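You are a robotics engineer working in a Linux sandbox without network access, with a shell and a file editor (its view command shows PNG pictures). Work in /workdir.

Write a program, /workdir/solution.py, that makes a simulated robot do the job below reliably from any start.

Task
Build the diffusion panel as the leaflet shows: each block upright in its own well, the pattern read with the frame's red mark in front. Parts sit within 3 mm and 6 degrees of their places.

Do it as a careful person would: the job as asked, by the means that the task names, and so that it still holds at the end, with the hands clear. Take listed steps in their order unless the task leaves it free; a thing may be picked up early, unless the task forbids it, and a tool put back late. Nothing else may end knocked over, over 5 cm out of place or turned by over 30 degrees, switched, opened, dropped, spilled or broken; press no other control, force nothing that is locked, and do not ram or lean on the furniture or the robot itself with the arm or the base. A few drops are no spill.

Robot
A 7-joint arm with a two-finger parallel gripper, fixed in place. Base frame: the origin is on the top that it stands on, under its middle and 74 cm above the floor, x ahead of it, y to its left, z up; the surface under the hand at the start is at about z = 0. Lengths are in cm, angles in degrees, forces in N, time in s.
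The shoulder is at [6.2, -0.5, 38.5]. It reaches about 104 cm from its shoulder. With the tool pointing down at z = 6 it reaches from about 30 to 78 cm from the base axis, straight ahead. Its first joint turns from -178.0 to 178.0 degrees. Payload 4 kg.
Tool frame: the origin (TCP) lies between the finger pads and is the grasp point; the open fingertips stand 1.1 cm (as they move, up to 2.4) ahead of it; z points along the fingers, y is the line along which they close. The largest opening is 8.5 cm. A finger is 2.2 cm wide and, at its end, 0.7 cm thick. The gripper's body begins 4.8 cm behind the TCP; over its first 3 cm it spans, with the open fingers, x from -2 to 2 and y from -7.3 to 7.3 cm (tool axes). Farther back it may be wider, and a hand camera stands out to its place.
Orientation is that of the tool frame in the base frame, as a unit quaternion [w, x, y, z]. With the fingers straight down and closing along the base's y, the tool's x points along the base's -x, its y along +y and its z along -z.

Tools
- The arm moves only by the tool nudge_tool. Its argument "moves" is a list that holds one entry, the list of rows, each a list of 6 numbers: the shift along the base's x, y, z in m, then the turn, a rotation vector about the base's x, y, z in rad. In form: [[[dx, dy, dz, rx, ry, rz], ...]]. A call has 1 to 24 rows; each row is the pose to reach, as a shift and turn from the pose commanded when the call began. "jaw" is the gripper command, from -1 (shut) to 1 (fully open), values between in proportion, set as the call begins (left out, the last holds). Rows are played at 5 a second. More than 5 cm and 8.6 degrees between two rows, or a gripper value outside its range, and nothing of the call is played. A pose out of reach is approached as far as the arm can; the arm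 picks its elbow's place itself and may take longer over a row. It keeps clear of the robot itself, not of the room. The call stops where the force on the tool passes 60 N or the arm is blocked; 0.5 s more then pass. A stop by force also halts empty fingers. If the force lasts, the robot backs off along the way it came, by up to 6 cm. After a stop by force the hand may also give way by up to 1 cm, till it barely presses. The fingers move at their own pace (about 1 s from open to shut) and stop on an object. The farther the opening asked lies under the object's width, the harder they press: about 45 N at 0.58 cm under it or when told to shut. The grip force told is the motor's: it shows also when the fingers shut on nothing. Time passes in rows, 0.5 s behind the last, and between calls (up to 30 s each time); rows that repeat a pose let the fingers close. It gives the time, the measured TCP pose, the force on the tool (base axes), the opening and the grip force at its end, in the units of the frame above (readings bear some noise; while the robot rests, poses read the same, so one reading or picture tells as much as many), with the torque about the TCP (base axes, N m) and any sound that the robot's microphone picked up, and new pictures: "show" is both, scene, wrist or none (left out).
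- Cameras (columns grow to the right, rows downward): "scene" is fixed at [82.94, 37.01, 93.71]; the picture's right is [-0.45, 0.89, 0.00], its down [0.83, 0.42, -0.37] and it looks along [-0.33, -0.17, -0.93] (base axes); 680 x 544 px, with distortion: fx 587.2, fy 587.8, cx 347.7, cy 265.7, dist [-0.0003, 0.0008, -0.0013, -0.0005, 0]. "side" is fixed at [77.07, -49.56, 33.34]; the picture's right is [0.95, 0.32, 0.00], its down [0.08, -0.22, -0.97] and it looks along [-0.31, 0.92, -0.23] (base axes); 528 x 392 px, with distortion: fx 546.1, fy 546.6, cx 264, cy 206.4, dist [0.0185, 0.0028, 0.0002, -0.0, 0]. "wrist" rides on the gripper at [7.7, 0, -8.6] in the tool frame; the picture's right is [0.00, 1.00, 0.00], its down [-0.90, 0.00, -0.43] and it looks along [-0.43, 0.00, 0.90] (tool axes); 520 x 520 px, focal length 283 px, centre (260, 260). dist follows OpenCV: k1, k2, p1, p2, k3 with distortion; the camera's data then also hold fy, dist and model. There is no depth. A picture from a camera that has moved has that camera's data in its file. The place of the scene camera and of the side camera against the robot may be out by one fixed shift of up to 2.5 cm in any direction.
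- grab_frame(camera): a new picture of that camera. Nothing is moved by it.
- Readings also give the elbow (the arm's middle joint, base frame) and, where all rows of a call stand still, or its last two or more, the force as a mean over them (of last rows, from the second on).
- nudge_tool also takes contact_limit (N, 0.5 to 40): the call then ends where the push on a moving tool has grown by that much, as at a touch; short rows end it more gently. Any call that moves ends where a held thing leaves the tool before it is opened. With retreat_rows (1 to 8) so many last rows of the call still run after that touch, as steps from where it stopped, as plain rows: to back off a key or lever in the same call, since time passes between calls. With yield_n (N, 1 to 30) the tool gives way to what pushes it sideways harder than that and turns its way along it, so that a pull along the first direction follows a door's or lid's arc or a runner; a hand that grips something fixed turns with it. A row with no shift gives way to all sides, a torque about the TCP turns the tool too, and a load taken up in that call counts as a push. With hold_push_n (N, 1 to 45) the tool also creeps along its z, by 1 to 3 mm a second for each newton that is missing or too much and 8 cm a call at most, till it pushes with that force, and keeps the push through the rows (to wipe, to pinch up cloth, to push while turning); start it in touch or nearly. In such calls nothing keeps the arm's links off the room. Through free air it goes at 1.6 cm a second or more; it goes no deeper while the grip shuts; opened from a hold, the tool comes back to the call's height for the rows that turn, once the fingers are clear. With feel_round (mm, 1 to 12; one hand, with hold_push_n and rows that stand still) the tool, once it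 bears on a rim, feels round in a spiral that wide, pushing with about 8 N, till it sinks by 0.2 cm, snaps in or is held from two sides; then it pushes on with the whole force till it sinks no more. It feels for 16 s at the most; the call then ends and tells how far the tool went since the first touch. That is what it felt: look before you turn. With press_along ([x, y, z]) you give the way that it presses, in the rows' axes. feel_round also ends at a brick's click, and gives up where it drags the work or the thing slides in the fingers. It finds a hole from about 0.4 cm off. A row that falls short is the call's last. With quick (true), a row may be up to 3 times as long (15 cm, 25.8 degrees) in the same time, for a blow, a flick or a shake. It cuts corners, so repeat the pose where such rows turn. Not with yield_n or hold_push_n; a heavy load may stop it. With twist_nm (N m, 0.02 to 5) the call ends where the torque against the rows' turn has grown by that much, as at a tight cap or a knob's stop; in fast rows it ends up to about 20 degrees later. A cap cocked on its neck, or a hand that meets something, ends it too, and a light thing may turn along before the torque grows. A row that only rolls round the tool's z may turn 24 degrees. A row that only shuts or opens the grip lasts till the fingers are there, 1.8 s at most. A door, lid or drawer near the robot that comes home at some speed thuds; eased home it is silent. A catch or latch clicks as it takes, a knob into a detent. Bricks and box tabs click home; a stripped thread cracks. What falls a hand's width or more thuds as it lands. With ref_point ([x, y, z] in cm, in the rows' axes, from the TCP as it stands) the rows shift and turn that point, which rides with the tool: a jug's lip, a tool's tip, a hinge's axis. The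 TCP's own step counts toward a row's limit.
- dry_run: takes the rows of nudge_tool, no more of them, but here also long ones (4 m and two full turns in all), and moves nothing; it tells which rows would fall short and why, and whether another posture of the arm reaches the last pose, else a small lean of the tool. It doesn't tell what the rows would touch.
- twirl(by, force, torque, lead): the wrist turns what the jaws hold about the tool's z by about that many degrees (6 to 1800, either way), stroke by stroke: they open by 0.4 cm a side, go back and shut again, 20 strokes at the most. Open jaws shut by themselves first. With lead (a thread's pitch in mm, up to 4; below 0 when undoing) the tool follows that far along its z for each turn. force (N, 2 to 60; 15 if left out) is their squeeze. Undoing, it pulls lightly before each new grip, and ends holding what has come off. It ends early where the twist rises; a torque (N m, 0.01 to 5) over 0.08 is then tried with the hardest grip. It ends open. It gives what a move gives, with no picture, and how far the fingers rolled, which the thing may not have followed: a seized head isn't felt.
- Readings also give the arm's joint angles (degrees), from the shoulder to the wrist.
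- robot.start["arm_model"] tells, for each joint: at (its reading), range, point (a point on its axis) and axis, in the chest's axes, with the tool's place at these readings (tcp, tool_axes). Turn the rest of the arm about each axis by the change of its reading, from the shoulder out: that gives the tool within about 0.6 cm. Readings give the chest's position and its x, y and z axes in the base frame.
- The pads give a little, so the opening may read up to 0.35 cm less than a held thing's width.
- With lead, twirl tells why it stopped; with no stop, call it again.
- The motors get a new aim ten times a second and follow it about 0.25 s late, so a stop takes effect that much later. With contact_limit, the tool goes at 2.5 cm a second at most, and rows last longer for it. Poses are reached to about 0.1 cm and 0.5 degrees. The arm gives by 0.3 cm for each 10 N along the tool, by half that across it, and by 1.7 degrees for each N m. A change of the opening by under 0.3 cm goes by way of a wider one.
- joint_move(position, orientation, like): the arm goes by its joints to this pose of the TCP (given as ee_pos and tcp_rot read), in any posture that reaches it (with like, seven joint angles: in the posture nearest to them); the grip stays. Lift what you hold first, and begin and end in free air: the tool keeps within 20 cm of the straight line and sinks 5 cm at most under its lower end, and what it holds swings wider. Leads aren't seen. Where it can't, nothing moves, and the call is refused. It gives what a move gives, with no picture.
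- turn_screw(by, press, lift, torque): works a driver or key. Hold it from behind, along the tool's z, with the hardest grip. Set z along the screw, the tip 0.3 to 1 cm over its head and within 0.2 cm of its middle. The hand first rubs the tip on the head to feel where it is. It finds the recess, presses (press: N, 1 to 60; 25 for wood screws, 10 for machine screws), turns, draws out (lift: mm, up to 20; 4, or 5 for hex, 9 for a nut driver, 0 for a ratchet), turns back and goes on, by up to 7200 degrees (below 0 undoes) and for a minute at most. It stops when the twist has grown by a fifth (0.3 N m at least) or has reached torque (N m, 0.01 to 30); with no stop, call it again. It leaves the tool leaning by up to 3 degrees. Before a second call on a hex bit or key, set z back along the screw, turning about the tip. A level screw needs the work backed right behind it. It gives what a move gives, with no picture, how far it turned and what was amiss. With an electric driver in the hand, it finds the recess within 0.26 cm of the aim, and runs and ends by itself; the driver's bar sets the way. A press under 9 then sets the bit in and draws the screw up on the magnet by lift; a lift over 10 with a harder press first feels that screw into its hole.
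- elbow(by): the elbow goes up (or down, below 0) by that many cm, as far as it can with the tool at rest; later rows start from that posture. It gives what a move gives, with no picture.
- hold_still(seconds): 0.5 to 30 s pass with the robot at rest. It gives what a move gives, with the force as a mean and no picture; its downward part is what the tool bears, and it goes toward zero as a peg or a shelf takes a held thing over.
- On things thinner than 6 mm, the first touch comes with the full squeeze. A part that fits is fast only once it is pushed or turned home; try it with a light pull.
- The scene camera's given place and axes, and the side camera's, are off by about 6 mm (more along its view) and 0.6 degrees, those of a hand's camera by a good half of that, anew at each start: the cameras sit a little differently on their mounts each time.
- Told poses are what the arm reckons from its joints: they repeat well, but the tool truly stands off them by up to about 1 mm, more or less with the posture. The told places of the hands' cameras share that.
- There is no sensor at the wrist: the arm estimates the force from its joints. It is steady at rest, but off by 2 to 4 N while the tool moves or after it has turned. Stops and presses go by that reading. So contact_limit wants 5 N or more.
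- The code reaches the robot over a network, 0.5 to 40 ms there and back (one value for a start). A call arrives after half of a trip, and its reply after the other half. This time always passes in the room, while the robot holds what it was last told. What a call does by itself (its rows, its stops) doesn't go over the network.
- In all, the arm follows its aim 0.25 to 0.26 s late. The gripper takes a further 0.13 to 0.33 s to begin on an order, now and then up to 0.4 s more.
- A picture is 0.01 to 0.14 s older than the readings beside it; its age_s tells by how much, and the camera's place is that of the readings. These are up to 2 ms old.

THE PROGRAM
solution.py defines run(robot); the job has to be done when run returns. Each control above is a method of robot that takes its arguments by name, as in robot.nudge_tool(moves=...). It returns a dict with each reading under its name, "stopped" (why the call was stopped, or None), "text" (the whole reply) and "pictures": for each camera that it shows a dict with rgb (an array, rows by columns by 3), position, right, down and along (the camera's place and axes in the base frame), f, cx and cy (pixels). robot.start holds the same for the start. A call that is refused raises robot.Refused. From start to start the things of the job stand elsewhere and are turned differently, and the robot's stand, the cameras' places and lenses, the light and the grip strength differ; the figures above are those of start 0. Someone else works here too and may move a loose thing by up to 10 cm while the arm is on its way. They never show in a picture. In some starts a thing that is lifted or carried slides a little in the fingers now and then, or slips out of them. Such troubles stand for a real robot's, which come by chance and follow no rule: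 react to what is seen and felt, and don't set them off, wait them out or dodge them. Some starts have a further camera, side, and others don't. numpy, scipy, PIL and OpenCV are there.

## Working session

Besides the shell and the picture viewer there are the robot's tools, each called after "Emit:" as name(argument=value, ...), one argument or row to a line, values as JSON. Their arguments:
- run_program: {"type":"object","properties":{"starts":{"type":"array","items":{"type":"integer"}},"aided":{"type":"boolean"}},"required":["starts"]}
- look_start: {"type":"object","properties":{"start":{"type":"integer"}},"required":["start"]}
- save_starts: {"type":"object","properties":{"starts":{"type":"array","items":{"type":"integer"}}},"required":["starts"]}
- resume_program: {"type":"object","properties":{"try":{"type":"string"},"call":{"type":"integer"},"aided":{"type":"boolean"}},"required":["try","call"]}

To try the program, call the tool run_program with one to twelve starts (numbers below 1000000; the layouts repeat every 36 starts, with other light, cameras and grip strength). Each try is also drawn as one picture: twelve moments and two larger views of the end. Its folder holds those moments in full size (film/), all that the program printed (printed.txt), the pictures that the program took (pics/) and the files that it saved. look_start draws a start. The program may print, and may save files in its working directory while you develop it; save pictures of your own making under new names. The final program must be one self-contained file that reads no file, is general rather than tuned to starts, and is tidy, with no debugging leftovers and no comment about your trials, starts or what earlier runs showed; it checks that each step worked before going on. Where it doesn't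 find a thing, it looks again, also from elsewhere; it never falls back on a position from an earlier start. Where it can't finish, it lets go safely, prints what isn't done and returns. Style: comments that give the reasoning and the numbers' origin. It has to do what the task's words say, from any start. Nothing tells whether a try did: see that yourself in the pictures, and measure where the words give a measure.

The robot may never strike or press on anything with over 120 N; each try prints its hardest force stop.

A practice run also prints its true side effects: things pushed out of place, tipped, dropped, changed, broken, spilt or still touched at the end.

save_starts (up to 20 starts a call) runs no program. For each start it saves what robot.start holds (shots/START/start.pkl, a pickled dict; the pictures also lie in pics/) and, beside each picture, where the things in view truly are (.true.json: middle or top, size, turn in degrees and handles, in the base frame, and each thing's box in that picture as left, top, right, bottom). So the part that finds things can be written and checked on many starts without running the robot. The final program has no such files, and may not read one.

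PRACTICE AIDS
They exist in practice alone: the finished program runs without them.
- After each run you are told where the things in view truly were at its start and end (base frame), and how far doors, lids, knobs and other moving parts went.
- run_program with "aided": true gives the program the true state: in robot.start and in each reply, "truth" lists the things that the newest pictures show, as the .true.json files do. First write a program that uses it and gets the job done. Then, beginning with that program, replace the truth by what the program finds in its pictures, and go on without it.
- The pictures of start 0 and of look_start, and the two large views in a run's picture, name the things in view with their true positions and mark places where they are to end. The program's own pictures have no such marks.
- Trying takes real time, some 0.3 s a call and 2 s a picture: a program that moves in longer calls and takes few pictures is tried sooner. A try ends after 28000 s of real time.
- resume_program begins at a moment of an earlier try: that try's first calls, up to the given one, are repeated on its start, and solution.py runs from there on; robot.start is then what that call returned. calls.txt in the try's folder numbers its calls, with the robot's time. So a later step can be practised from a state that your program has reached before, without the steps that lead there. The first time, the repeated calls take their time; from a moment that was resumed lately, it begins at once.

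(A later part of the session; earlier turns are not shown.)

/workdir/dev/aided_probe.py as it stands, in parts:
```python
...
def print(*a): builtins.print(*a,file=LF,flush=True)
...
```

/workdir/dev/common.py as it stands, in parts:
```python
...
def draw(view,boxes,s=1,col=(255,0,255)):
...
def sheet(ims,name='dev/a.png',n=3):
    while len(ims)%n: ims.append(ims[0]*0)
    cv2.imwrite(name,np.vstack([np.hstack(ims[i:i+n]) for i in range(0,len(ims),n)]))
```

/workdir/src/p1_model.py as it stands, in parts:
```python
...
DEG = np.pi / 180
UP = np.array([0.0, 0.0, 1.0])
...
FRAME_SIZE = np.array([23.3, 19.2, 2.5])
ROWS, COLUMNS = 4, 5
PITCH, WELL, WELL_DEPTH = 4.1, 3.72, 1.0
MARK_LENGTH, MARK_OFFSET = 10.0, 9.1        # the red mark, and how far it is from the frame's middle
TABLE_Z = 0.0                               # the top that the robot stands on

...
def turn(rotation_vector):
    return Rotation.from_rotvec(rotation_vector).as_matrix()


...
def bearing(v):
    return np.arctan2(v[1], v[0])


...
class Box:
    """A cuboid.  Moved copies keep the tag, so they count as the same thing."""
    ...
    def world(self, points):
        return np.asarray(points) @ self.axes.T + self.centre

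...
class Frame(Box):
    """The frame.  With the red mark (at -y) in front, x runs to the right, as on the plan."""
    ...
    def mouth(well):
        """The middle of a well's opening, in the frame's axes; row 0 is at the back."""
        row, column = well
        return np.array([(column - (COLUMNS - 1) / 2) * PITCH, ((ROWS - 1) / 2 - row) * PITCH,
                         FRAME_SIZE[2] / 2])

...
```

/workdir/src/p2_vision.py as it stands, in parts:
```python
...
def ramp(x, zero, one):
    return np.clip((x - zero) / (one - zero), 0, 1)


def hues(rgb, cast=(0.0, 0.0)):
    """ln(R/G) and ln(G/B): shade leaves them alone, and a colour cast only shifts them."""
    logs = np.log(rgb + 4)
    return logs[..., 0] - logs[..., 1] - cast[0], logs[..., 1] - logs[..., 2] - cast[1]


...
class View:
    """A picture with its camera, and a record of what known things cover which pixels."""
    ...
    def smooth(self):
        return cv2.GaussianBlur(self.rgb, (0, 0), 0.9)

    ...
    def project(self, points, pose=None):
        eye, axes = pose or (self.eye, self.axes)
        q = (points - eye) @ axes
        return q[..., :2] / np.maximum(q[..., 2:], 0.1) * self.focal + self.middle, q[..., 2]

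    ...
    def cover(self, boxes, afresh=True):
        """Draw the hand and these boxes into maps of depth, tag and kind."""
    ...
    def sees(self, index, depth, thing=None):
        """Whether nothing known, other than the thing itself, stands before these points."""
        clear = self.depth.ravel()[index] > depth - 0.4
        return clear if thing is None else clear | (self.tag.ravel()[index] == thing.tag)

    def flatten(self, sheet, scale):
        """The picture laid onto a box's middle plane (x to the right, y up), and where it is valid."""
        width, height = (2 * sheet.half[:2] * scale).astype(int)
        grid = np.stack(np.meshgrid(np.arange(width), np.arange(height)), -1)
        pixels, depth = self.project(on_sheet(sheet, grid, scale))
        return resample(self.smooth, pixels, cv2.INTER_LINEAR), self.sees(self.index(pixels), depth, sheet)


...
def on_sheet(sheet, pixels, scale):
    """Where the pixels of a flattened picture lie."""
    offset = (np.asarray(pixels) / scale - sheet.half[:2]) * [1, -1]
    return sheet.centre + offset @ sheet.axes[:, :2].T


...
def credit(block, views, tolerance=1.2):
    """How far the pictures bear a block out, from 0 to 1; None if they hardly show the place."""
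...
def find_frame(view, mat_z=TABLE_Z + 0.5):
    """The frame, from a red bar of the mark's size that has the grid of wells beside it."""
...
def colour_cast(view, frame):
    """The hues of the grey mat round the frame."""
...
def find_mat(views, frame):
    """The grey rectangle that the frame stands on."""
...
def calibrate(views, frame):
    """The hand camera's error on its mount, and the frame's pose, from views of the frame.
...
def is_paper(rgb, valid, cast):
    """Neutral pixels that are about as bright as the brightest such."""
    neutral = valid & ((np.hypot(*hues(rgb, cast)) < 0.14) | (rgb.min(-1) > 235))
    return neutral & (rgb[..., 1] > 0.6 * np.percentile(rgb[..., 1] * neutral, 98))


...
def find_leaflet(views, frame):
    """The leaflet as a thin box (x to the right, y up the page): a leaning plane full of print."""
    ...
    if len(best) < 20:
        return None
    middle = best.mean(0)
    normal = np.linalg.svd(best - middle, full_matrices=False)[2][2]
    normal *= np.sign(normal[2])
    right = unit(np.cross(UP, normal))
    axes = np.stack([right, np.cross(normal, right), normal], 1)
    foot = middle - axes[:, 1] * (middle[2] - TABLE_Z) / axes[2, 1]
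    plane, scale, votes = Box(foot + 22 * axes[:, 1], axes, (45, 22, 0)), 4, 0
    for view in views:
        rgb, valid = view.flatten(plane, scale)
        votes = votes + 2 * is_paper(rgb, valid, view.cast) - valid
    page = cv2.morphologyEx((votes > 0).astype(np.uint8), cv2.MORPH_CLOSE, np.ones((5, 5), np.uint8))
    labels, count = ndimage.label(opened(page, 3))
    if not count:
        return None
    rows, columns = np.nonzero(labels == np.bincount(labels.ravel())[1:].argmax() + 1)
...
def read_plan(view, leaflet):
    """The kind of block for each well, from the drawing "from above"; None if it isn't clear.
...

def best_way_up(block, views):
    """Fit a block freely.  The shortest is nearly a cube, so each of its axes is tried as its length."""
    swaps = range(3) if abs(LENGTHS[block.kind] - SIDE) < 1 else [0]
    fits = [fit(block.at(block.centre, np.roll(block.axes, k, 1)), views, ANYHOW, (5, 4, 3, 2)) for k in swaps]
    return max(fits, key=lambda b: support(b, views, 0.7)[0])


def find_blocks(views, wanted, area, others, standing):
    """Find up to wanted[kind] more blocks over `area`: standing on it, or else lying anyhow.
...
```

```bash
cd /workdir && cat dev/common.py dev/t_scene.py dev/aided_probe.py
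```

```text
import sys,pickle,glob,json,time,cv2,numpy as np
np.set_printoptions(suppress=True,linewidth=200,precision=2)
exec(''.join(open(f).read() for f in sorted(glob.glob('/workdir/src/p*.py'))))
def draw(view,boxes,s=1,col=(255,0,255)):
    im=cv2.resize(view.rgb[:,:,::-1].astype('u1'),None,fx=s,fy=s,interpolation=cv2.INTER_CUBIC)
    for b in boxes:
        for al,a,c in zip(EDGE_ALONG,EDGE_FACE_A,EDGE_FACE_B):
            u,d=view.project(b.world(np.array([a+c+al,a+c-al])*b.half))
            e=b.local(view.eye)
            if d.min()>1 and (e@a>b.half@abs(a) or e@c>b.half@abs(c)):
                u=((u+.5)*s-.5)*16
                cv2.line(im,tuple(u[0].astype(int).tolist()),tuple(u[1].astype(int).tolist()),col,1,cv2.LINE_AA,4)
    return im
def sheet(ims,name='dev/a.png',n=3):
    while len(ims)%n: ims.append(ims[0]*0)
    cv2.imwrite(name,np.vstack([np.hstack(ims[i:i+n]) for i in range(0,len(ims),n)]))
from common import *
for s in range(36):
    d=pickle.load(open(f'shots/{s}/start.pkl','rb')); t=time.time()
    F=[x for x in json.load(open(f'shots/{s}/pics/000_scene.true.json'))['things'] if 'frame' in x['name']][0]
    v=View(d['pictures']['scene']); f=find_frame(v)
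    if f is None: print(s,'NONE'); continue
    v.cast=colour_cast(v,f); m=find_mat([v],f)
    print(s,f.centre-F['centre'],round(bearing(f.axes[:,0])/DEG-F['yaw'],1),np.array(support(f,[v])),np.array(v.cast),m and (m.centre[:2]-f.centre[:2],m.half[:2],round(bearing(m.axes[:,0])/DEG)),d['pictures']['scene']['dist'][0],round(time.time()-t,1))
import numpy as np, pickle, time
from scipy.spatial.transform import Rotation as Rot
def R_of(r):
    w,x,y,z=r['tcp_rot']; return Rot.from_quat([x,y,z,w]).as_matrix()
def down(yaw,tilt=0):
    c,s=np.cos(np.radians(yaw)),np.sin(np.radians(yaw))
    return np.array([[c,s,0],[s,-c,0],[0,0,-1.]])@Rot.from_euler('y',tilt,degrees=True).as_matrix()
PAT=[[5,9,3,7,5],[7,3,5,9,3],[9,7,9,3,7],[3,5,7,5,9]]
import builtins
say=builtins.print
LF=open('log.txt','w')
def print(*a): builtins.print(*a,file=LF,flush=True)
def run(robot):
    r0=robot.start
    st={'r':r0,'yaw':180. if r0['joint angles'][6]>0 else -180.,'tilt':0,'p':np.array(r0['ee_pos']),'R':down(180)}
    log=[]; things={}
    def note(r,tag):
        r['tag']=tag; r['cmd']=(st['p'].copy(),st['R'].copy()); log.append(r)
    def go(tag,p,yaw,show=None,w=None,tilt=0,step=4,**kw0):
        p0=st['p']; R0=st['R']; p=np.array(p,float)
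        n=int(max(np.linalg.norm(p-p0)/step,np.hypot(yaw-st['yaw'],tilt-st['tilt'])/8))+1
        poses=[(p0+(p-p0)*k/n,down(st['yaw']+(yaw-st['yaw'])*k/n,st['tilt']+(tilt-st['tilt'])*k/n)) for k in range(1,n+1)]
        if show: poses.append(poses[-1])
        while poses:
            ch,poses=poses[:24],poses[24:]
            rows=[[*((q-p0)/100).tolist(),*Rot.from_matrix(R@R0.T).as_rotvec().tolist()] for q,R in ch]
            kw=dict(kw0)
            if show and not poses: kw['show']=show
            if w is not None: kw['jaw']=w/4.25-1
            r=robot.nudge_tool(moves=[rows],**kw)
            p0,R0=ch[-1]
            if r['stopped']:
                print('STOP',tag,r['text']); p0=np.array(r['ee_pos']); R0=R_of(r); yaw=np.degrees(np.arctan2(R0[1,0],R0[0,0])); break
        st.update(r=r,yaw=yaw,tilt=tilt,p=p0,R=R0)
        print(tag,p.round(2),round(yaw),'err',(r['ee_pos']-p).round(2),np.degrees(Rot.from_matrix(R_of(r)@down(yaw,tilt).T).as_rotvec()).round(2),r['time_s'],r['force'],r['width'],r['gripper_force'],r.get('sound',''))
        note(r,tag)
        return r
    note(r0,'start')
    F=[t for t in r0['truth'] if 'frame' in t['name']][0]
    c=np.array(F['centre'][:2])
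    p=st['p']
    go('up',[p[0],p[1],36],st['yaw'])
    def view(tag,xy,z,yaw,tilt=0,show='wrist',ang=8):
        R=down(yaw,tilt); a=np.radians(ang); d=R@np.array([-np.sin(a),0,np.cos(a)])
        C=np.array([*xy,3])-d*z
        return go(tag,C-R@[7.66,0,-8.64],yaw,show,tilt=tilt)
    blocks={}
    def coll(r):
        for t in r['truth']:
            if 'block' in t['name']: blocks[tuple(t['centre'])]=t
    go('out',[c[0],c[1]-25,36],0,'both')
    coll(view('survey',c+[0,-23],36,0,show='both'))
    coll(view('survey',c,36,0))
    coll(view('survey',c+[0,21],34,0))
    go('leaf',[c[0]-2,c[1]+11,20],0,'wrist',tilt=-20)
    view('cal',c,26,90)
    view('cal',c,26,0,-22)
    view('cal',c,26,0,22,ang=0)
    view('cal',c,26,-80)
    print(len(blocks))
    for h in (3,5,7,9):
        wells=[(i,j) for i in range(4) for j in range(5) if PAT[i][j]==h]
        for b in [b for b in blocks.values() if b['size'][2]==h]:
            if not wells: break
            xy=np.array(b['centre'][:2])
            for attempt in range(3):
                def score(y):
                    d=np.array([np.sin(np.radians(y)),-np.cos(np.radians(y))]); m=9
                    for o in blocks.values():
                        if o is b or o.get('gone') or o['size'][2]<h: continue
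                        for s in(-1,1): m=min(m,np.linalg.norm(xy+s*d*(3 if o['size'][2]<h+3 else 5)-o['centre'][:2]))
                    return min(m,3.8)-abs(y-20)*1e-3
                yaw=max([(b['yaw']+50)%90-50,(b['yaw']+50)%90+40],key=score)
                def near(r):
                    return min([t for t in r['truth'] if t['size']==b['size']],key=lambda t:np.linalg.norm(t['centre'][:2]-st['p'][:2]))
                ok=True
                for tag,z in (('hover',15),('close',0.9+h+3.2),('down',0.9+h-1.5+2.32)):
                    r=go(tag,[*xy,z],yaw,'wrist',w=5.2,step=2 if tag!='hover' else 4)
                    t=near(r)
                    if np.linalg.norm(t['centre'][:2]-xy)>.3:
                        say('MOVED',tag,r['time_s'],b['centre'],t['centre'],t['yaw'],t['tilt']); b.update(t); xy=np.array(t['centre'][:2]); ok=False
                        go('up',[*st['p'][:2],15],yaw); break
                if ok: break
            b['gone']=1
            g=1.5
            def lost(r):
                t=near(r); d=R_of(r).T@(np.array(t['centre'])-r['ee_pos'])-[0,0,h/2+.82]
                if abs(d).max()>.2 or t['tilt']>1: say('INHAND',h,r['tag'],r['time_s'],d.round(1),t['tilt'],r['width'],r['gripper_force'])
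                if r['width']<3 or (r['stopped'] and r['tag']!='insert'):
                    r2=go('lost',st['p']+[0,0,10],st['yaw'],'both',w=8.5)
                    say('LOST',r['stopped'],r.get('sound'),r['ee_pos'],near(r2)['centre'],near(r2)['tilt']); return True
            go('grip',st['p'],yaw,w=0)
            if lost(go('lift',[*xy,max(h+3.6,11)+h-g+2.32],yaw,'wrist')): continue
            i,j=wells[-1]
            F2=[t for t in r['truth'] if 'frame' in t['name']]
            if F2 and F2[0]['centre']!=F['centre']: say('FRAME',r['time_s'],F2[0]['centre']); F=F2[0]
            a=np.radians(F['yaw']); ex=np.array([np.cos(a),np.sin(a)]); ey=np.array([-ex[1],ex[0]])
            q=np.array(F['centre'][:2])+ex*(j-2)*4.12+ey*(1.5-i)*4.12
            py=(F['yaw']+45)%90-45
            if lost(go('carry',[*q,st['p'][2]],py)): continue
            if lost(go('above',[*q,3.8+h-g+2.32],py,'wrist',step=2)): continue
            wells.pop()
            r=go('insert',[*q,2.2+h-g+2.32],py,step=.4,contact_limit=7); lost(r)
            go('open',st['p'],st['yaw'],w=4.6)
            r=go('leave',[*q,17],py,'wrist')
            t=near(r)
            if abs(t['foot_top_z'][0]-2.4)>.05 or t['tilt']: say('UNSEATED',r['time_s'],t['centre'],t['tilt'])
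    view('end',c,30,0,show='both')
    pickle.dump(log,open('log.pkl','wb'))
```

```bash
cd /workdir && cat > dev/t_survey.py <<'E'
from common import *
runs=sorted(glob.glob('runs/00[56]_*'))
if len(sys.argv)>1: runs=[r for r in runs if r.split('start')[1] in sys.argv[1:]]
for run in runs:
    log=pickle.load(open(run+'/log.pkl','rb'))
    t=time.time()
    F=[x for x in log[0]['truth'] if 'frame' in x['name']][0]
    sv=View(log[0]['pictures']['scene']); f=find_frame(sv); sv.cast=colour_cast(sv,f); m=find_mat([sv],f)
    rs=[r for r in log if r['tag'] in('out','survey','leaf','cal')]
    mid=[r for r in rs if r['tag']=='survey'][1]
    f2=find_frame(View(mid['pictures']['wrist'],mid['width']))
    print(run,'wrist frame',f2 and f2.centre-F['centre'],round(time.time()-t,1))
    cal=calibrate([View(r['pictures']['wrist'],r['width']) for r in rs if r['tag']=='cal' or r is mid],f2)
    if cal is None: print('no cal'); continue
    mount,f3=cal
    print('  cal',f3.centre-F['centre'],round(bearing(f3.axes[:,0])/DEG-F['yaw'],2),mount[:3],mount[3:]/DEG,round(time.time()-t,1))
    v=View(mid['pictures']['wrist'],mid['width'],mount); cast=colour_cast(v,f3)
    views=[View(r['pictures']['wrist'],r['width'],mount,cast) for r in rs]
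    leaf=find_leaflet(views,f3)
    print('  leaf',leaf and (leaf.centre-f3.centre,leaf.half,leaf.axes[:,2]),round(time.time()-t,1))
    if leaf:
        for r,v in zip(rs,views):
            p=read_plan(v,leaf)
            if p or r['tag']=='leaf': print('   ',r['tag'],p and ''.join('CTOB'[p[w]] for w in Frame.wells))
    del log
E
python3 dev/t_survey.py
```

```text
runs/005_start0 wrist frame [-0.24 -0.18 -0.34] 0.4
  cal [ 0.02  0.03 -0.18] -0.06 [-0.12 -0.21 -0.29] [-0.09 -0.05 -0.24] 0.6
  leaf (array([-23.25,  -1.44,  10.84]), array([21.3 , 15.15,  0.2 ]), array([ 0.87, -0.02,  0.5 ])) 2.0
    leaf TBCOTOCTBCBOBCOCTOTB
runs/005_start4 wrist frame [ 0.18 -0.05 -0.47] 0.3
  cal [ 0.01 -0.02 -0.1 ] 0.12 [-0.07  0.13 -0.3 ] [-0.26 -0.13  0.35] 0.5
  leaf (array([-24.59, -10.24,  15.27]), array([28.68, 20.36,  0.2 ]), array([ 0.87, -0.01,  0.5 ])) 1.6
    leaf None
runs/006_start1 wrist frame [0.11 0.11 0.01] 0.3
  cal [-0.04 -0.04 -0.09] 0.06 [0.05 0.15 0.17] [0.11 0.07 0.36] 0.5
  leaf (array([-22.88,   0.27,  10.81]), array([21.43, 15.24,  0.2 ]), array([0.86, 0.03, 0.5 ])) 1.4
    leaf TBCOTOCTBCBOBCOCTOTB
runs/006_start12 wrist frame [-0.14  0.15  0.04] 0.3
  cal [-0.04  0.01 -0.07] 0.02 [ 0.03 -0.25 -0.  ] [-0.2   0.27 -0.34] 0.5
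  leaf (array([-23.3 ,   0.22,  11.79]), array([23.05, 16.39,  0.2 ]), array([0.86, 0.04, 0.5 ])) 1.5
    leaf TBCOTOCTBCBOBCOCTOTB
runs/006_start15 wrist frame [ 0.53 -0.49  0.35] 0.3
  cal [-0.01 -0.02 -0.02] -0.02 [-0.1   0.32  0.54] [ 0.02 -0.51 -0.23] 0.6
  leaf (array([-22.79,  -2.04,  10.61]), array([21.18, 15.06,  0.2 ]), array([ 0.86, -0.06,  0.5 ])) 1.7
    leaf TBCOTOCTBCBOBCOCTOTB
runs/006_start17 wrist frame [ 0.03 -0.03 -0.18] 0.3
  cal [-0.03  0.1  -0.16] -0.04 [ 0.12  0.02 -0.02] [-0.06 -0.4  -0.02] 0.5
  leaf (array([-22.75,  -0.99,  11.02]), array([21.64, 15.39,  0.2 ]), array([ 0.87, -0.02,  0.5 ])) 1.5
    leaf None
runs/006_start2 wrist frame [-0.42 -0.34 -0.41] 0.3
  cal [-0.02 -0.05 -0.16] 0.02 [-0.17 -0.18 -0.38] [ 0.19 -0.18 -0.03] 0.5
  leaf (array([-22.  ,  -1.55,  10.83]), array([21.3 , 15.15,  0.2 ]), array([0.87, 0.03, 0.5 ])) 1.6
    leaf None
runs/006_start21 wrist frame [-0.   -0.13  0.23] 0.3
  cal [ 0.04  0.01 -0.02] 0.0 [-0.04 -0.14  0.18] [-0.03 -0.1  -0.13] 0.5
  leaf (array([-22.34,  -0.86,  10.65]), array([21.3 , 15.15,  0.2 ]), array([ 0.86, -0.02,  0.5 ])) 1.7
    leaf None
runs/006_start25 wrist frame [-0.75  0.02 -0.51] 0.2
  cal [-0.13 -0.15 -0.18] 0.29 [ 0.24 -0.52 -0.59] [-0.15 -0.14  0.17] 0.4
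  leaf (array([-23.06,  -5.83,  10.87]), array([21.3 , 15.15,  0.2 ]), array([0.87, 0.03, 0.5 ])) 1.4
    out TBCOTOCTBCBOBCOCTOTB
    survey TBCOTOCTBCBOBCOCTOTB
    leaf None
runs/006_start3 wrist frame [-0.04 -0.18 -0.1 ] 0.3
  cal [ 0.02  0.04 -0.05] -0.13 [-0.19 -0.06 -0.14] [-0.03 -0.1  -0.03] 0.5
  leaf (array([-22.22,  -1.1 ,  10.69]), array([21.3 , 15.15,  0.2 ]), array([ 0.86, -0.01,  0.5 ])) 1.5
    leaf None
runs/006_start35 wrist frame [-0.16 -0.19 -0.03] 0.3
  cal [ 0.05  0.03 -0.06] 0.06 [-0.32 -0.15 -0.03] [0.11 0.1  0.19] 0.5
  leaf (array([-25.32,  -2.99,  13.28]), array([25.49, 18.11,  0.2 ]), array([0.87, 0.03, 0.5 ])) 1.8
    leaf TBCOTOCTBCBOBCOCTOTB
runs/006_start7 wrist frame [-0.15  0.33 -0.75] 0.4
  cal [ 0.   -0.07 -0.11] 0.09 [ 0.13  0.14 -0.7 ] [-0.03  0.46 -0.02] 0.6
  leaf (array([-22.83,   2.1 ,  10.83]), array([21.45, 15.26,  0.2 ]), array([ 0.86, -0.03,  0.5 ])) 1.6
    leaf None
```

```bash
cd /workdir && cat > dev/t_leaf.py <<'E'
from common import *
ims=[]
for run in ['005_start4','006_start17','006_start2','006_start21','006_start3','006_start35']:
    log=pickle.load(open('runs/'+run+'/log.pkl','rb'))
    rs=[r for r in log if r['tag'] in('out','survey','leaf','cal')]
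    mid=[r for r in rs if r['tag']=='survey'][1]
    f2=find_frame(View(mid['pictures']['wrist'],mid['width']))
    mount,f3=calibrate([View(r['pictures']['wrist'],r['width']) for r in rs if r['tag']=='cal' or r is mid],f2)
    v=View(mid['pictures']['wrist'],mid['width'],mount); cast=colour_cast(v,f3)
    views=[View(r['pictures']['wrist'],r['width'],mount,cast) for r in rs]
    leaf=find_leaflet(views,f3)
    ims+= [draw(views[2],[leaf,f3]),draw(views[4],[leaf,f3])]
sheet(ims,n=4)
E
python3 dev/t_leaf.py
```

```text
(no output)
```

View /workdir/dev/a.png

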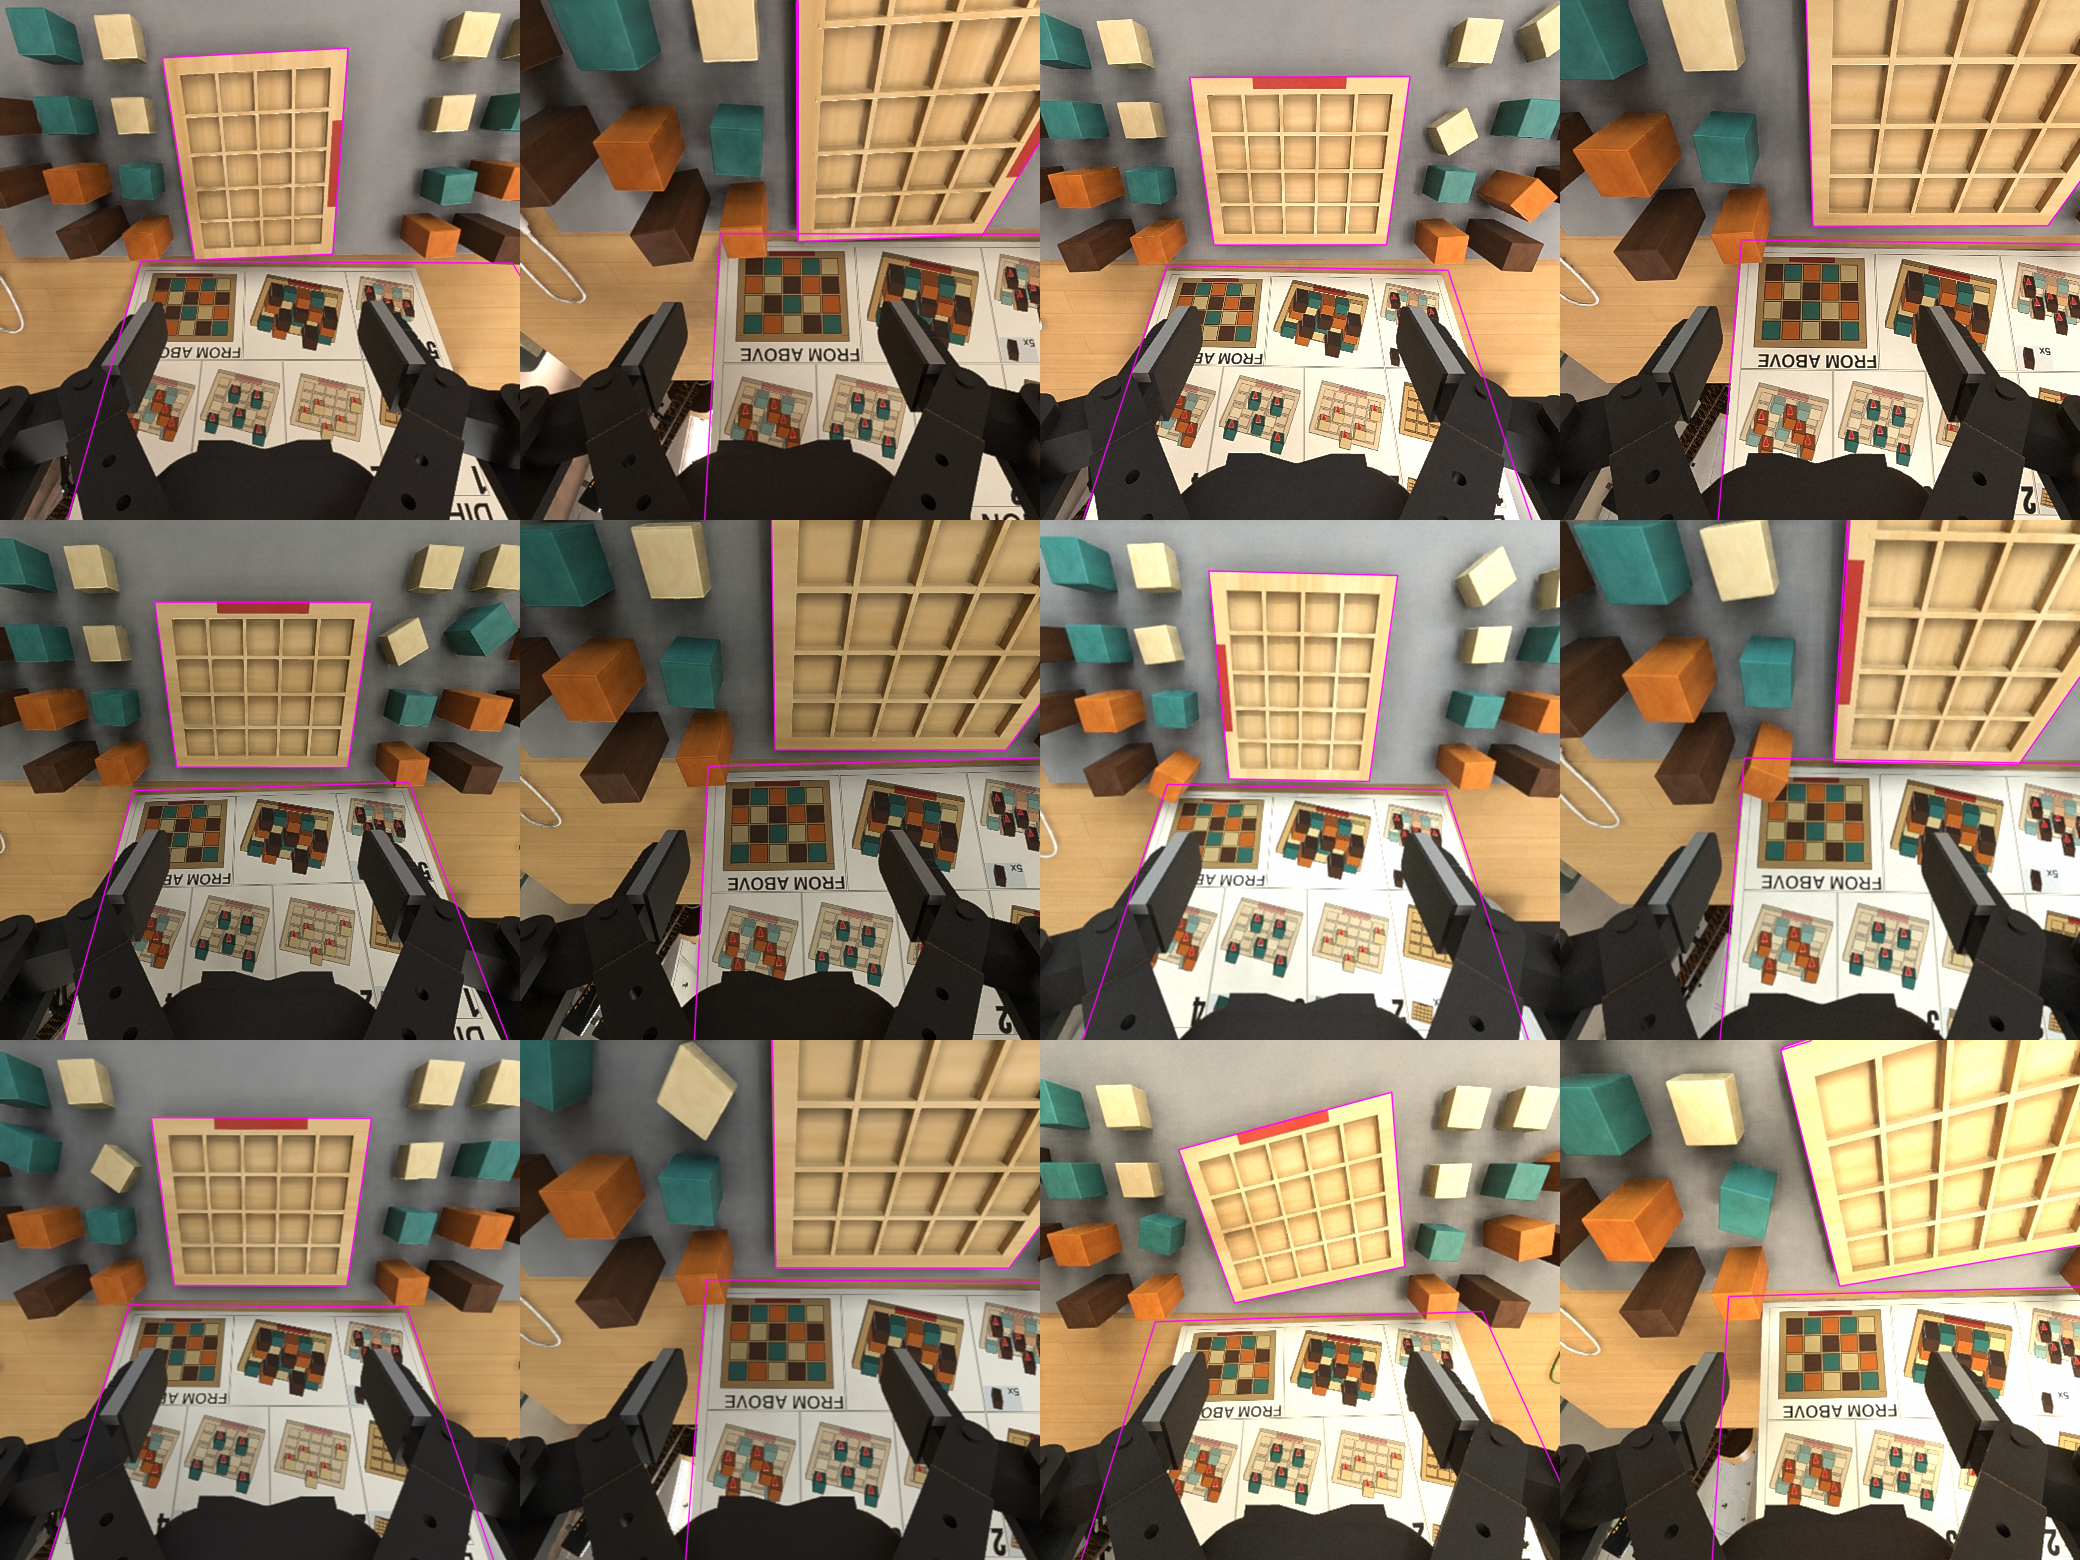

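```bash
cd /workdir && python3 - <<'E'
import re
s=open('src/p2_vision.py').read()
a=s.index("    plane, scale, votes = Box(foot + 22")
b=s.index("def best_way_up")
new='''    # Along its foot line, the page is where a sheet of its size covers the most paper.
    strip, scale, votes = Box(foot + axes[:, 1] * PAGE[1] / 2, axes, (50, PAGE[1] / 2, 0)), 4, 0
    for view in views:
        rgb, valid = view.flatten(strip, scale)
        votes = votes + 2 * is_paper(rgb, valid, view.cast) - valid
    column = ndimage.uniform_filter1d(votes.sum(0).astype(float), int(PAGE[0] * scale)).argmax()
    return Box(on_sheet(strip, (column, len(votes) / 2), scale), axes, (*(PAGE / 2 + 0.4), 0.2))


def find_plan(view, leaflet):
    """The drawing "from above": a grid of plain cells with the red mark before it, at any size."""
    scale = 10
    rgb, valid = view.flatten(leaflet, scale)
    contrast = cv2.morphologyEx(np.log(rgb + 20), cv2.MORPH_GRADIENT, np.ones((3, 3), np.uint8)).max(-1)
    features = np.stack([ramp(contrast, 0.03, 0.12), ramp(np.subtract(*hues(rgb, view.cast)), 0.2, 0.5)], -1)
    features = (features * valid[..., None]).astype(np.float32)
    best, best_score = None, 0.6
    for size in np.geomspace(0.3, 0.8, 50):
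        x, y = np.meshgrid(*(np.arange(-n, n + 1) / (size * scale)
                             for n in (FRAME_SIZE[:2] / 2 * size * scale).astype(int)))
        u, v = x / PITCH + COLUMNS / 2, y / PITCH + ROWS / 2
        inside = (abs(x) < (COLUMNS / 2 + 0.1) * PITCH) & (abs(y) < (ROWS / 2 + 0.1) * PITCH)
        from_line = np.minimum(abs(u - np.rint(u)), abs(v - np.rint(v)))
        lines, cells, mark = (mask / mask.sum() for mask in (
            inside & (from_line < 0.1), inside & (from_line > 0.25),
            (abs(x) < MARK_LENGTH / 2) & (abs(y - MARK_OFFSET) < 0.4)))
        pattern = np.stack([lines - cells, 0.3 * mark], -1).astype(np.float32)
        for quarter in range(4):
            turned = np.ascontiguousarray(np.rot90(pattern, quarter))
            _, score, _, corner = cv2.minMaxLoc(cv2.matchTemplate(features, turned, cv2.TM_CCORR))
            if score > best_score:
                middle = on_sheet(leaflet, np.add(corner, np.array(turned.shape[1::-1]) // 2), scale)
                best = Box(middle, leaflet.axes @ turn(UP * quarter * 90 * DEG), FRAME_SIZE / 2 * size)
                best_score = score
    return best


def read_plan(view, leaflet):
    """The kind of block for each well; None unless the picture shows every cell clearly."""
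    drawing = find_plan(view, leaflet)
    if drawing is None:
        return None
    spread = np.stack(np.meshgrid(np.linspace(-1, 1, 5), np.linspace(-1, 1, 5), 0), -1).reshape(-1, 3)
    spots = np.array([Frame.mouth(well) * [1, 1, 0] + spread for well in Frame.wells])
    pixels, depth = view.project(drawing.world(spots * drawing.half / (FRAME_SIZE / 2)))
    index = view.index(pixels)
    cells = np.median(view.smooth.reshape(-1, 3)[index], 1)
    # The print's colours, as hues and as log brightness against the lightest cell.
    inks = np.array([(0.08, 0.3, 0.0), (-0.7, 0.05, -0.45), (0.55, 0.75, -0.45), (0.28, 0.2, -1.15)])
    looks = np.c_[np.transpose(hues(cells, view.cast)), np.log((cells[:, 1] + 4) / (cells[:, 1].max() + 4))]
    gaps = np.linalg.norm((looks[:, None] - inks) * [1, 1, 0.6], axis=2)
    nearest, second = np.sort(gaps).T[:2]
    if view.sees(index, depth, leaflet).all() and np.all(nearest < 0.7 * second):
        return dict(zip(Frame.wells, gaps.argmin(1).tolist()))
    return None


'''
s=s[:a]+new+s[b:]
open('src/p2_vision.py','w').write(s)
s=open('src/p1_model.py').read()
s=s.replace('TABLE_Z = 0.0 ','PAGE = np.array([42.0, 29.7])               # the leaflet is an A3 sheet\nTABLE_Z = 0.0 ')
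open('src/p1_model.py','w').write(s)
E
cat > dev/prep.py <<'E'
from common import *
out={}
for run in sorted(glob.glob('runs/00[56]_*')):
    log=pickle.load(open(run+'/log.pkl','rb'))
    rs=[r for r in log if r['tag'] in('start','out','survey','leaf','cal')]
    mid=[r for r in rs if r['tag']=='survey'][1]
    f2=find_frame(View(mid['pictures']['wrist'],mid['width']))
    mount,f3=calibrate([View(r['pictures']['wrist'],r['width']) for r in rs if r['tag']=='cal' or r is mid],f2)
    v=View(mid['pictures']['wrist'],mid['width'],mount); cast=colour_cast(v,f3)
    out[run]=dict(rs=rs,mount=mount,cast=cast,frame=(f3.centre,f3.axes))
pickle.dump(out,open('dev/prep.pkl','wb'))
E
python3 dev/prep.py
cat > dev/t_leaf.py <<'E'
from common import *
P=pickle.load(open('dev/prep.pkl','rb'))
for run,d in P.items():
    rs=d['rs'][1:]; f=Frame(*d['frame'])
    views=[View(r['pictures']['wrist'],r['width'],d['mount'],d['cast']) for r in rs]
    leaf=find_leaflet(views[1:4],f); t=time.time()
    ps=[read_plan(v,leaf) for v in views]
    print(run,leaf.centre-f.centre,[p and (''.join('CTOB'[p[w]] for w in Frame.wells)=='TBCOTOCTBCBOBCOCTOTB') for p in ps],round(time.time()-t,1))
E
python3 dev/t_leaf.py
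```

```text
runs/005_start0 [-23.31  -1.32  10.89] [None, None, None, None, True, None, None, None, None] 12.8
runs/005_start4 [-21.96  -2.46  10.85] [True, None, None, None, True, None, None, None, None] 12.1
runs/006_start1 [-22.91   0.7   10.79] [None, None, None, None, True, None, None, None, None] 12.5
runs/006_start12 [-22.73   0.24  10.84] [None, None, None, None, True, None, None, None, None] 12.3
runs/006_start15 [-22.88  -1.78  10.79] [None, None, None, None, True, None, None, None, None] 13.9
runs/006_start17 [-22.64  -0.44  10.94] [None, None, None, None, True, None, None, None, None] 16.9
runs/006_start2 [-22.13  -1.11  10.92] [None, None, None, None, True, None, None, None, None] 18.5
runs/006_start21 [-22.34  -0.6   10.72] [None, None, None, None, False, None, None, None, None] 15.5
runs/006_start25 [-23.12  -5.87  10.97] [True, True, True, None, True, None, True, None, None] 14.1
runs/006_start3 [-22.25  -0.84  10.8 ] [None, None, None, None, True, None, None, None, None] 17.7
runs/006_start35 [-23.9   -2.54  10.8 ] [True, None, None, None, True, None, None, None, None] 18.5
runs/006_start7 [-22.85   2.41  10.89] [None, None, None, True, True, None, None, None, None] 19.5
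```

```bash
cd /workdir && cat > dev/t_blocks.py <<'E'
from common import *
P=pickle.load(open('dev/prep.pkl','rb'))
ims=[]
for run,d in P.items():
    if len(sys.argv)>1 and run.split('start')[1] not in sys.argv[1:]: continue
    rs=d['rs'][1:]; f=Frame(*d['frame'])
    views=[View(r['pictures']['wrist'],r['width'],d['mount'],d['cast']) for r in rs]
    leaf=find_leaflet(views[1:4],f); t=time.time()
    for v in views: v.cover([f,leaf])
    mat=find_mat(views,f)
    bs=find_blocks(views,[5]*4,mat,[f,leaf],True)
    T={tuple(x['centre']):x for r in rs for x in r['truth'] if 'block' in x['name']}
    errs=[]
    for x in T.values():
        b=min(bs,key=lambda b:np.linalg.norm(b.centre-x['centre']))
        errs.append([*(b.centre-x['centre']),(bearing(b.axes[:,0])/DEG-x['yaw']+45)%90-45])
    errs=np.array(errs)
    print(run,mat.centre-f.centre,mat.half,len(bs),len(T),abs(errs).max(0),errs.mean(0),np.sort([credit(b,views) for b in bs])[[0,1,2,10]],round(time.time()-t,1))
    if len(bs)<20: ims+=[draw(v,bs) for v in views[:4]]
if ims: sheet(ims[:12],n=4)
E
python3 dev/t_blocks.py
```

```text
runs/005_start0 [ 3.5  -0.25 -2.25] [39.75 16.    1.  ] 19 15 [ 0.49  5.22  1.16 13.9 ] [-0.03 -0.36 -0.22 -1.01] [0.83 0.9  0.91 0.98] 2.4
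runs/005_start4 [ 4.   -3.75 -2.25] [39.75 16.    1.  ] 20 15 [0.06 0.67 0.09 1.92] [ 0.02 -0.09 -0.04  0.  ] [0.74 0.9  0.9  0.97] 2.6
runs/006_start1 [ 3.5   0.   -2.25] [39.5 16.   1. ] 20 15 [0.06 0.73 0.06 1.46] [-0.03 -0.09 -0.02 -0.16] [0.75 0.85 0.9  0.98] 2.9
runs/006_start12 [ 3.5   0.   -2.25] [39.5 16.   1. ] 20 15 [ 0.56  5.67  1.01 43.98] [-0.06 -0.41 -0.08 -3.3 ] [0.62 0.75 0.87 0.96] 2.3
runs/006_start15 [ 3.5   0.   -2.25] [39.5 16.   1. ] 20 15 [6.98 0.16 0.08 5.02] [ 0.46 -0.04  0.02 -0.56] [0.78 0.84 0.88 0.95] 2.6
runs/006_start17 [ 3.5   0.   -2.25] [39.5 16.   1. ] 20 16 [ 0.63  6.84  1.1  35.8 ] [ 0.02 -0.32 -0.18  1.66] [0.67 0.82 0.88 0.98] 2.6
runs/006_start2 [ 3.5   0.   -2.25] [39.5 16.   1. ] 19 15 [7.   0.1  0.14 4.26] [ 0.46 -0.05 -0.1  -0.4 ] [0.9  0.92 0.94 0.98] 2.6
runs/006_start21 [ 3.25 -2.75 -2.25] [39.75 16.25  1.  ] 20 16 [1.17 1.67 0.94 7.33] [-0.04  0.1  -0.01 -0.45] [0.82 0.88 0.91 0.97] 2.1
runs/006_start25 [ 3.52 -0.1  -2.25] [39.78 16.37  1.  ] 19 16 [1.58 5.94 1.13 7.29] [ 0.04 -0.37 -0.18  0.48] [0.67 0.9  0.9  0.98] 2.5
runs/006_start3 [ 3.5   0.   -2.25] [39.5 16.   1. ] 20 15 [0.07 6.95 0.95 4.23] [ 0.03 -0.44 -0.06 -0.56] [0.78 0.78 0.85 0.94] 2.0
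runs/006_start35 [ 1.75  0.75 -2.25] [39.75 16.25  1.  ] 19 15 [ 1.25  5.87  1.01 31.36] [-0.03  0.42 -0.07 -1.99] [0.93 0.94 0.94 0.99] 2.1
runs/006_start7 [ 3.75  0.   -2.25] [39.5  16.25  1.  ] 20 16 [2.15 0.87 0.09 2.44] [-0.12 -0.13 -0.05  0.07] [0.81 0.86 0.9  0.96] 1.9
```

```bash
cd /workdir && sed -i 's/if len(bs)<20: ims+=\[draw(v,bs) for v in views\[:4\]\]/if len(bs)<20 or abs(errs[:,:2]).max()>1: ims+=[draw(v,bs) for v in (views[1],views[3])]/' dev/t_blocks.py && python3 dev/t_blocks.py >/dev/null
```

```text
(no output)
```

View /workdir/dev/a.png

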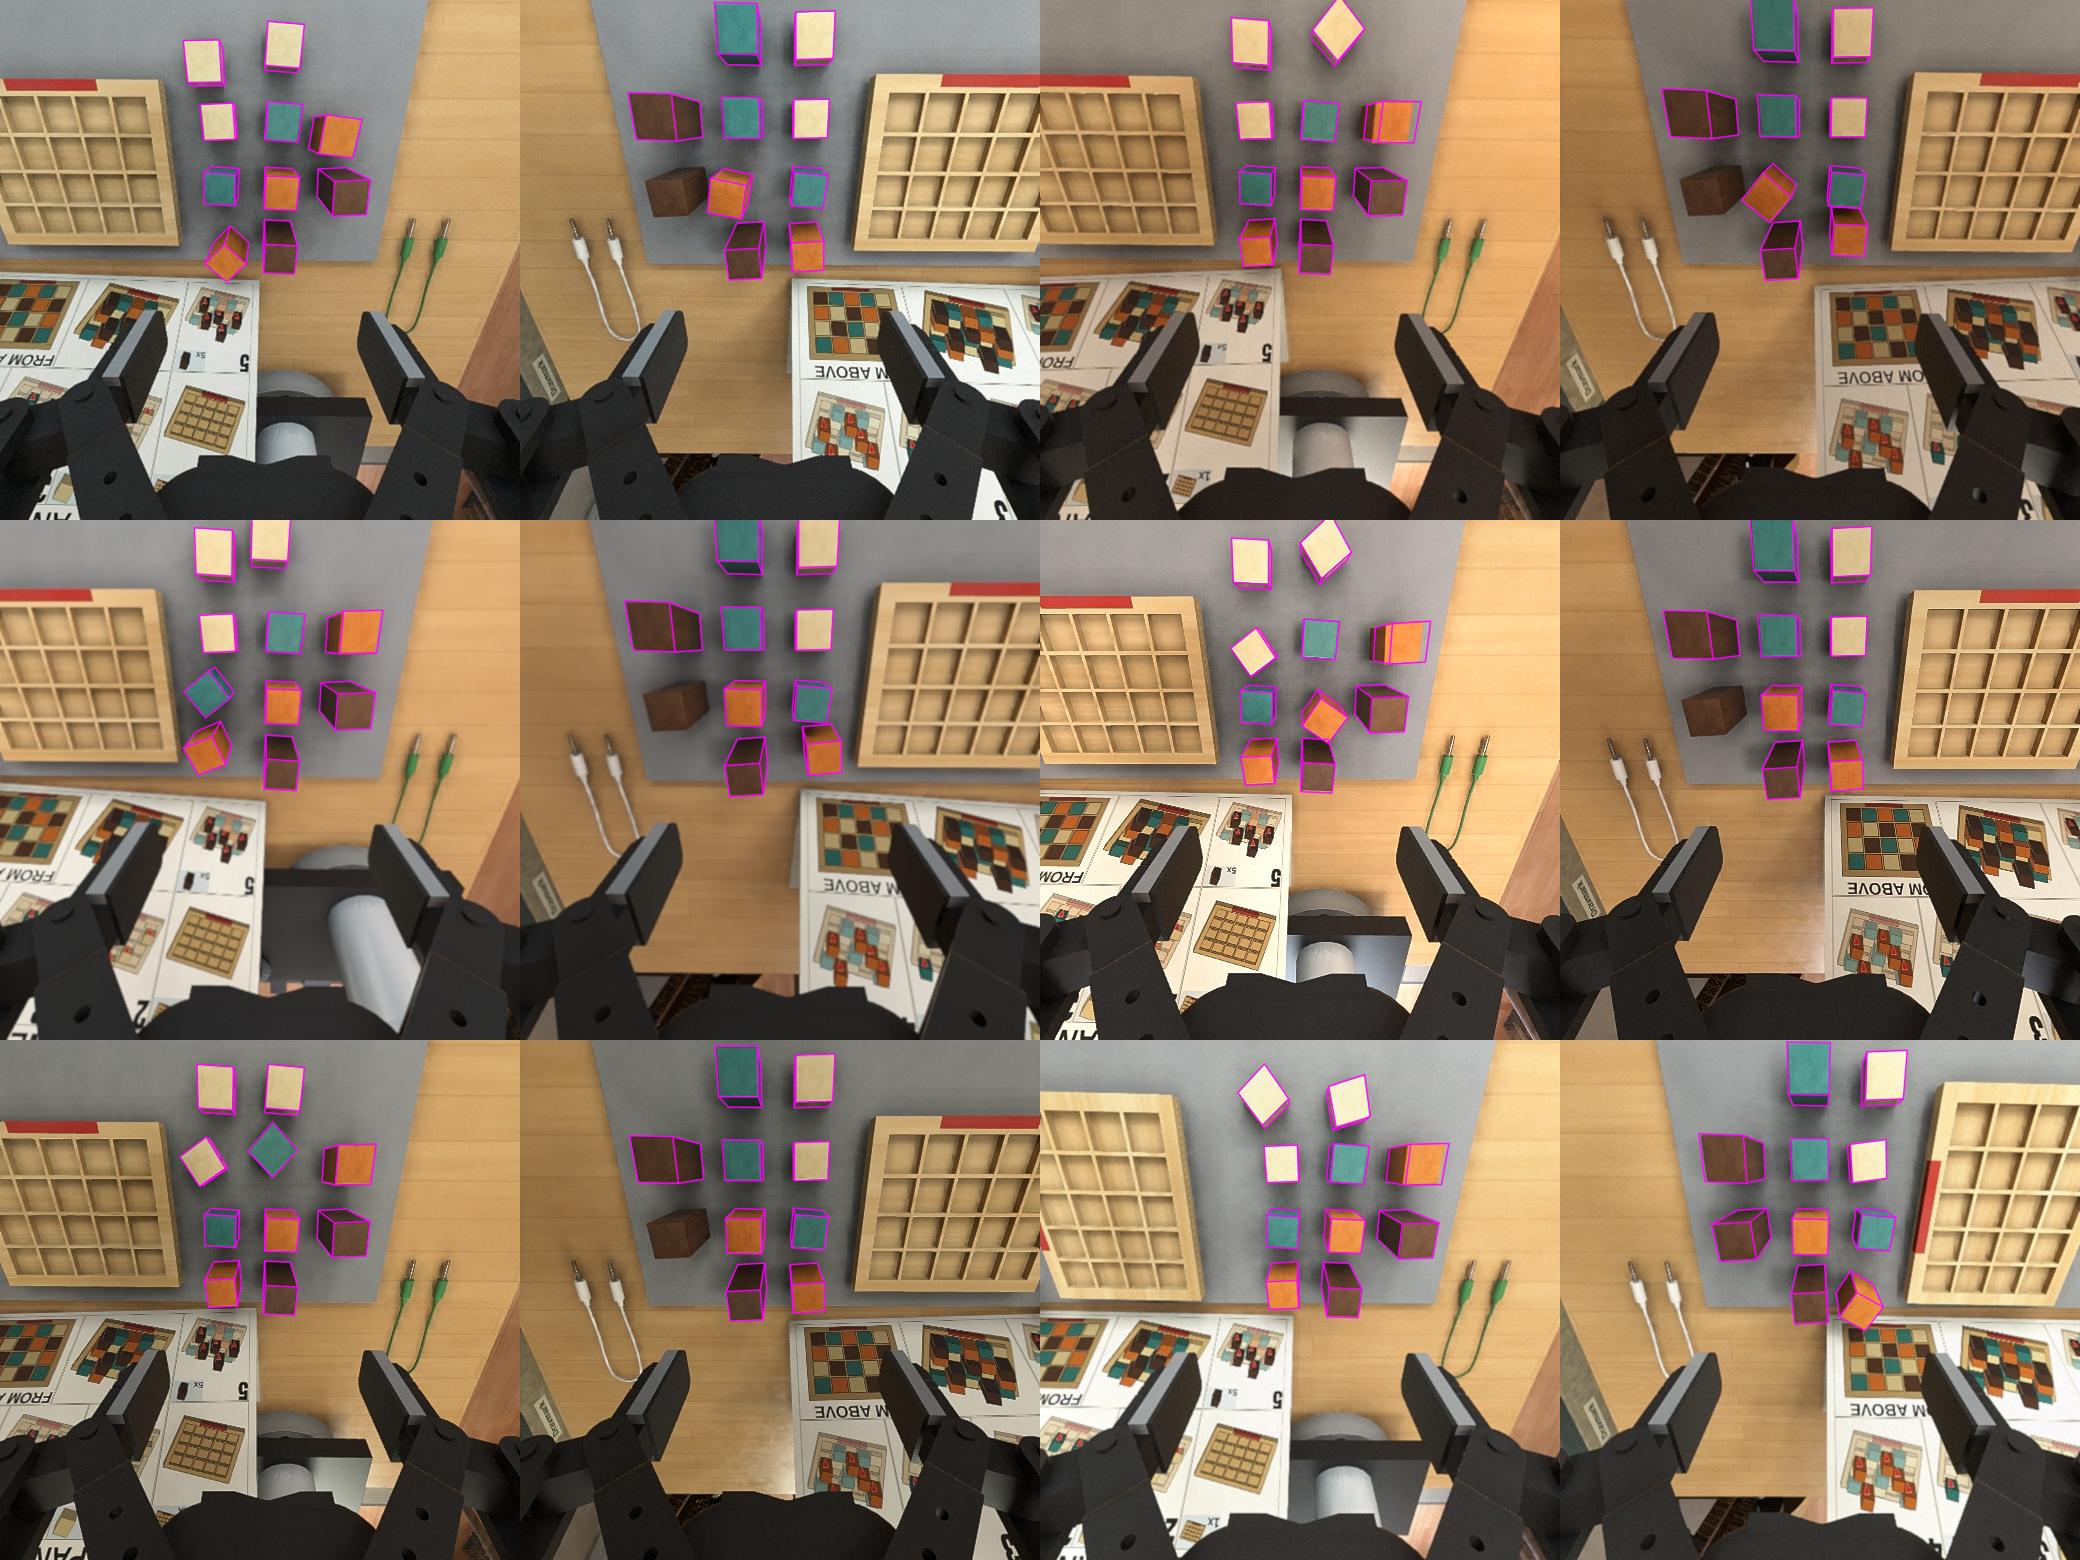

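```bash
cd /workdir && cat > dev/t_col.py <<'E'
from common import *
P=pickle.load(open('dev/prep.pkl','rb'))
ims=[]
for run,k in [('006_start2',3),('006_start2',1),('006_start35',1),('006_start25',3)]:
    d=P['runs/'+run]; r=d['rs'][1:][k]
    v=View(r['pictures']['wrist'],r['width'],d['mount'],d['cast'])
    c=v.colours
    pal=np.array([[255,255,255],[255,255,0],[0,128,255],[255,0,255]])
    ims+=[draw(v,[]),np.einsum('kij,kc->ijc',c,pal).clip(0,255).astype('u1')]
sheet(ims,n=4)
E
python3 dev/t_col.py
```

```text
(no output)
```

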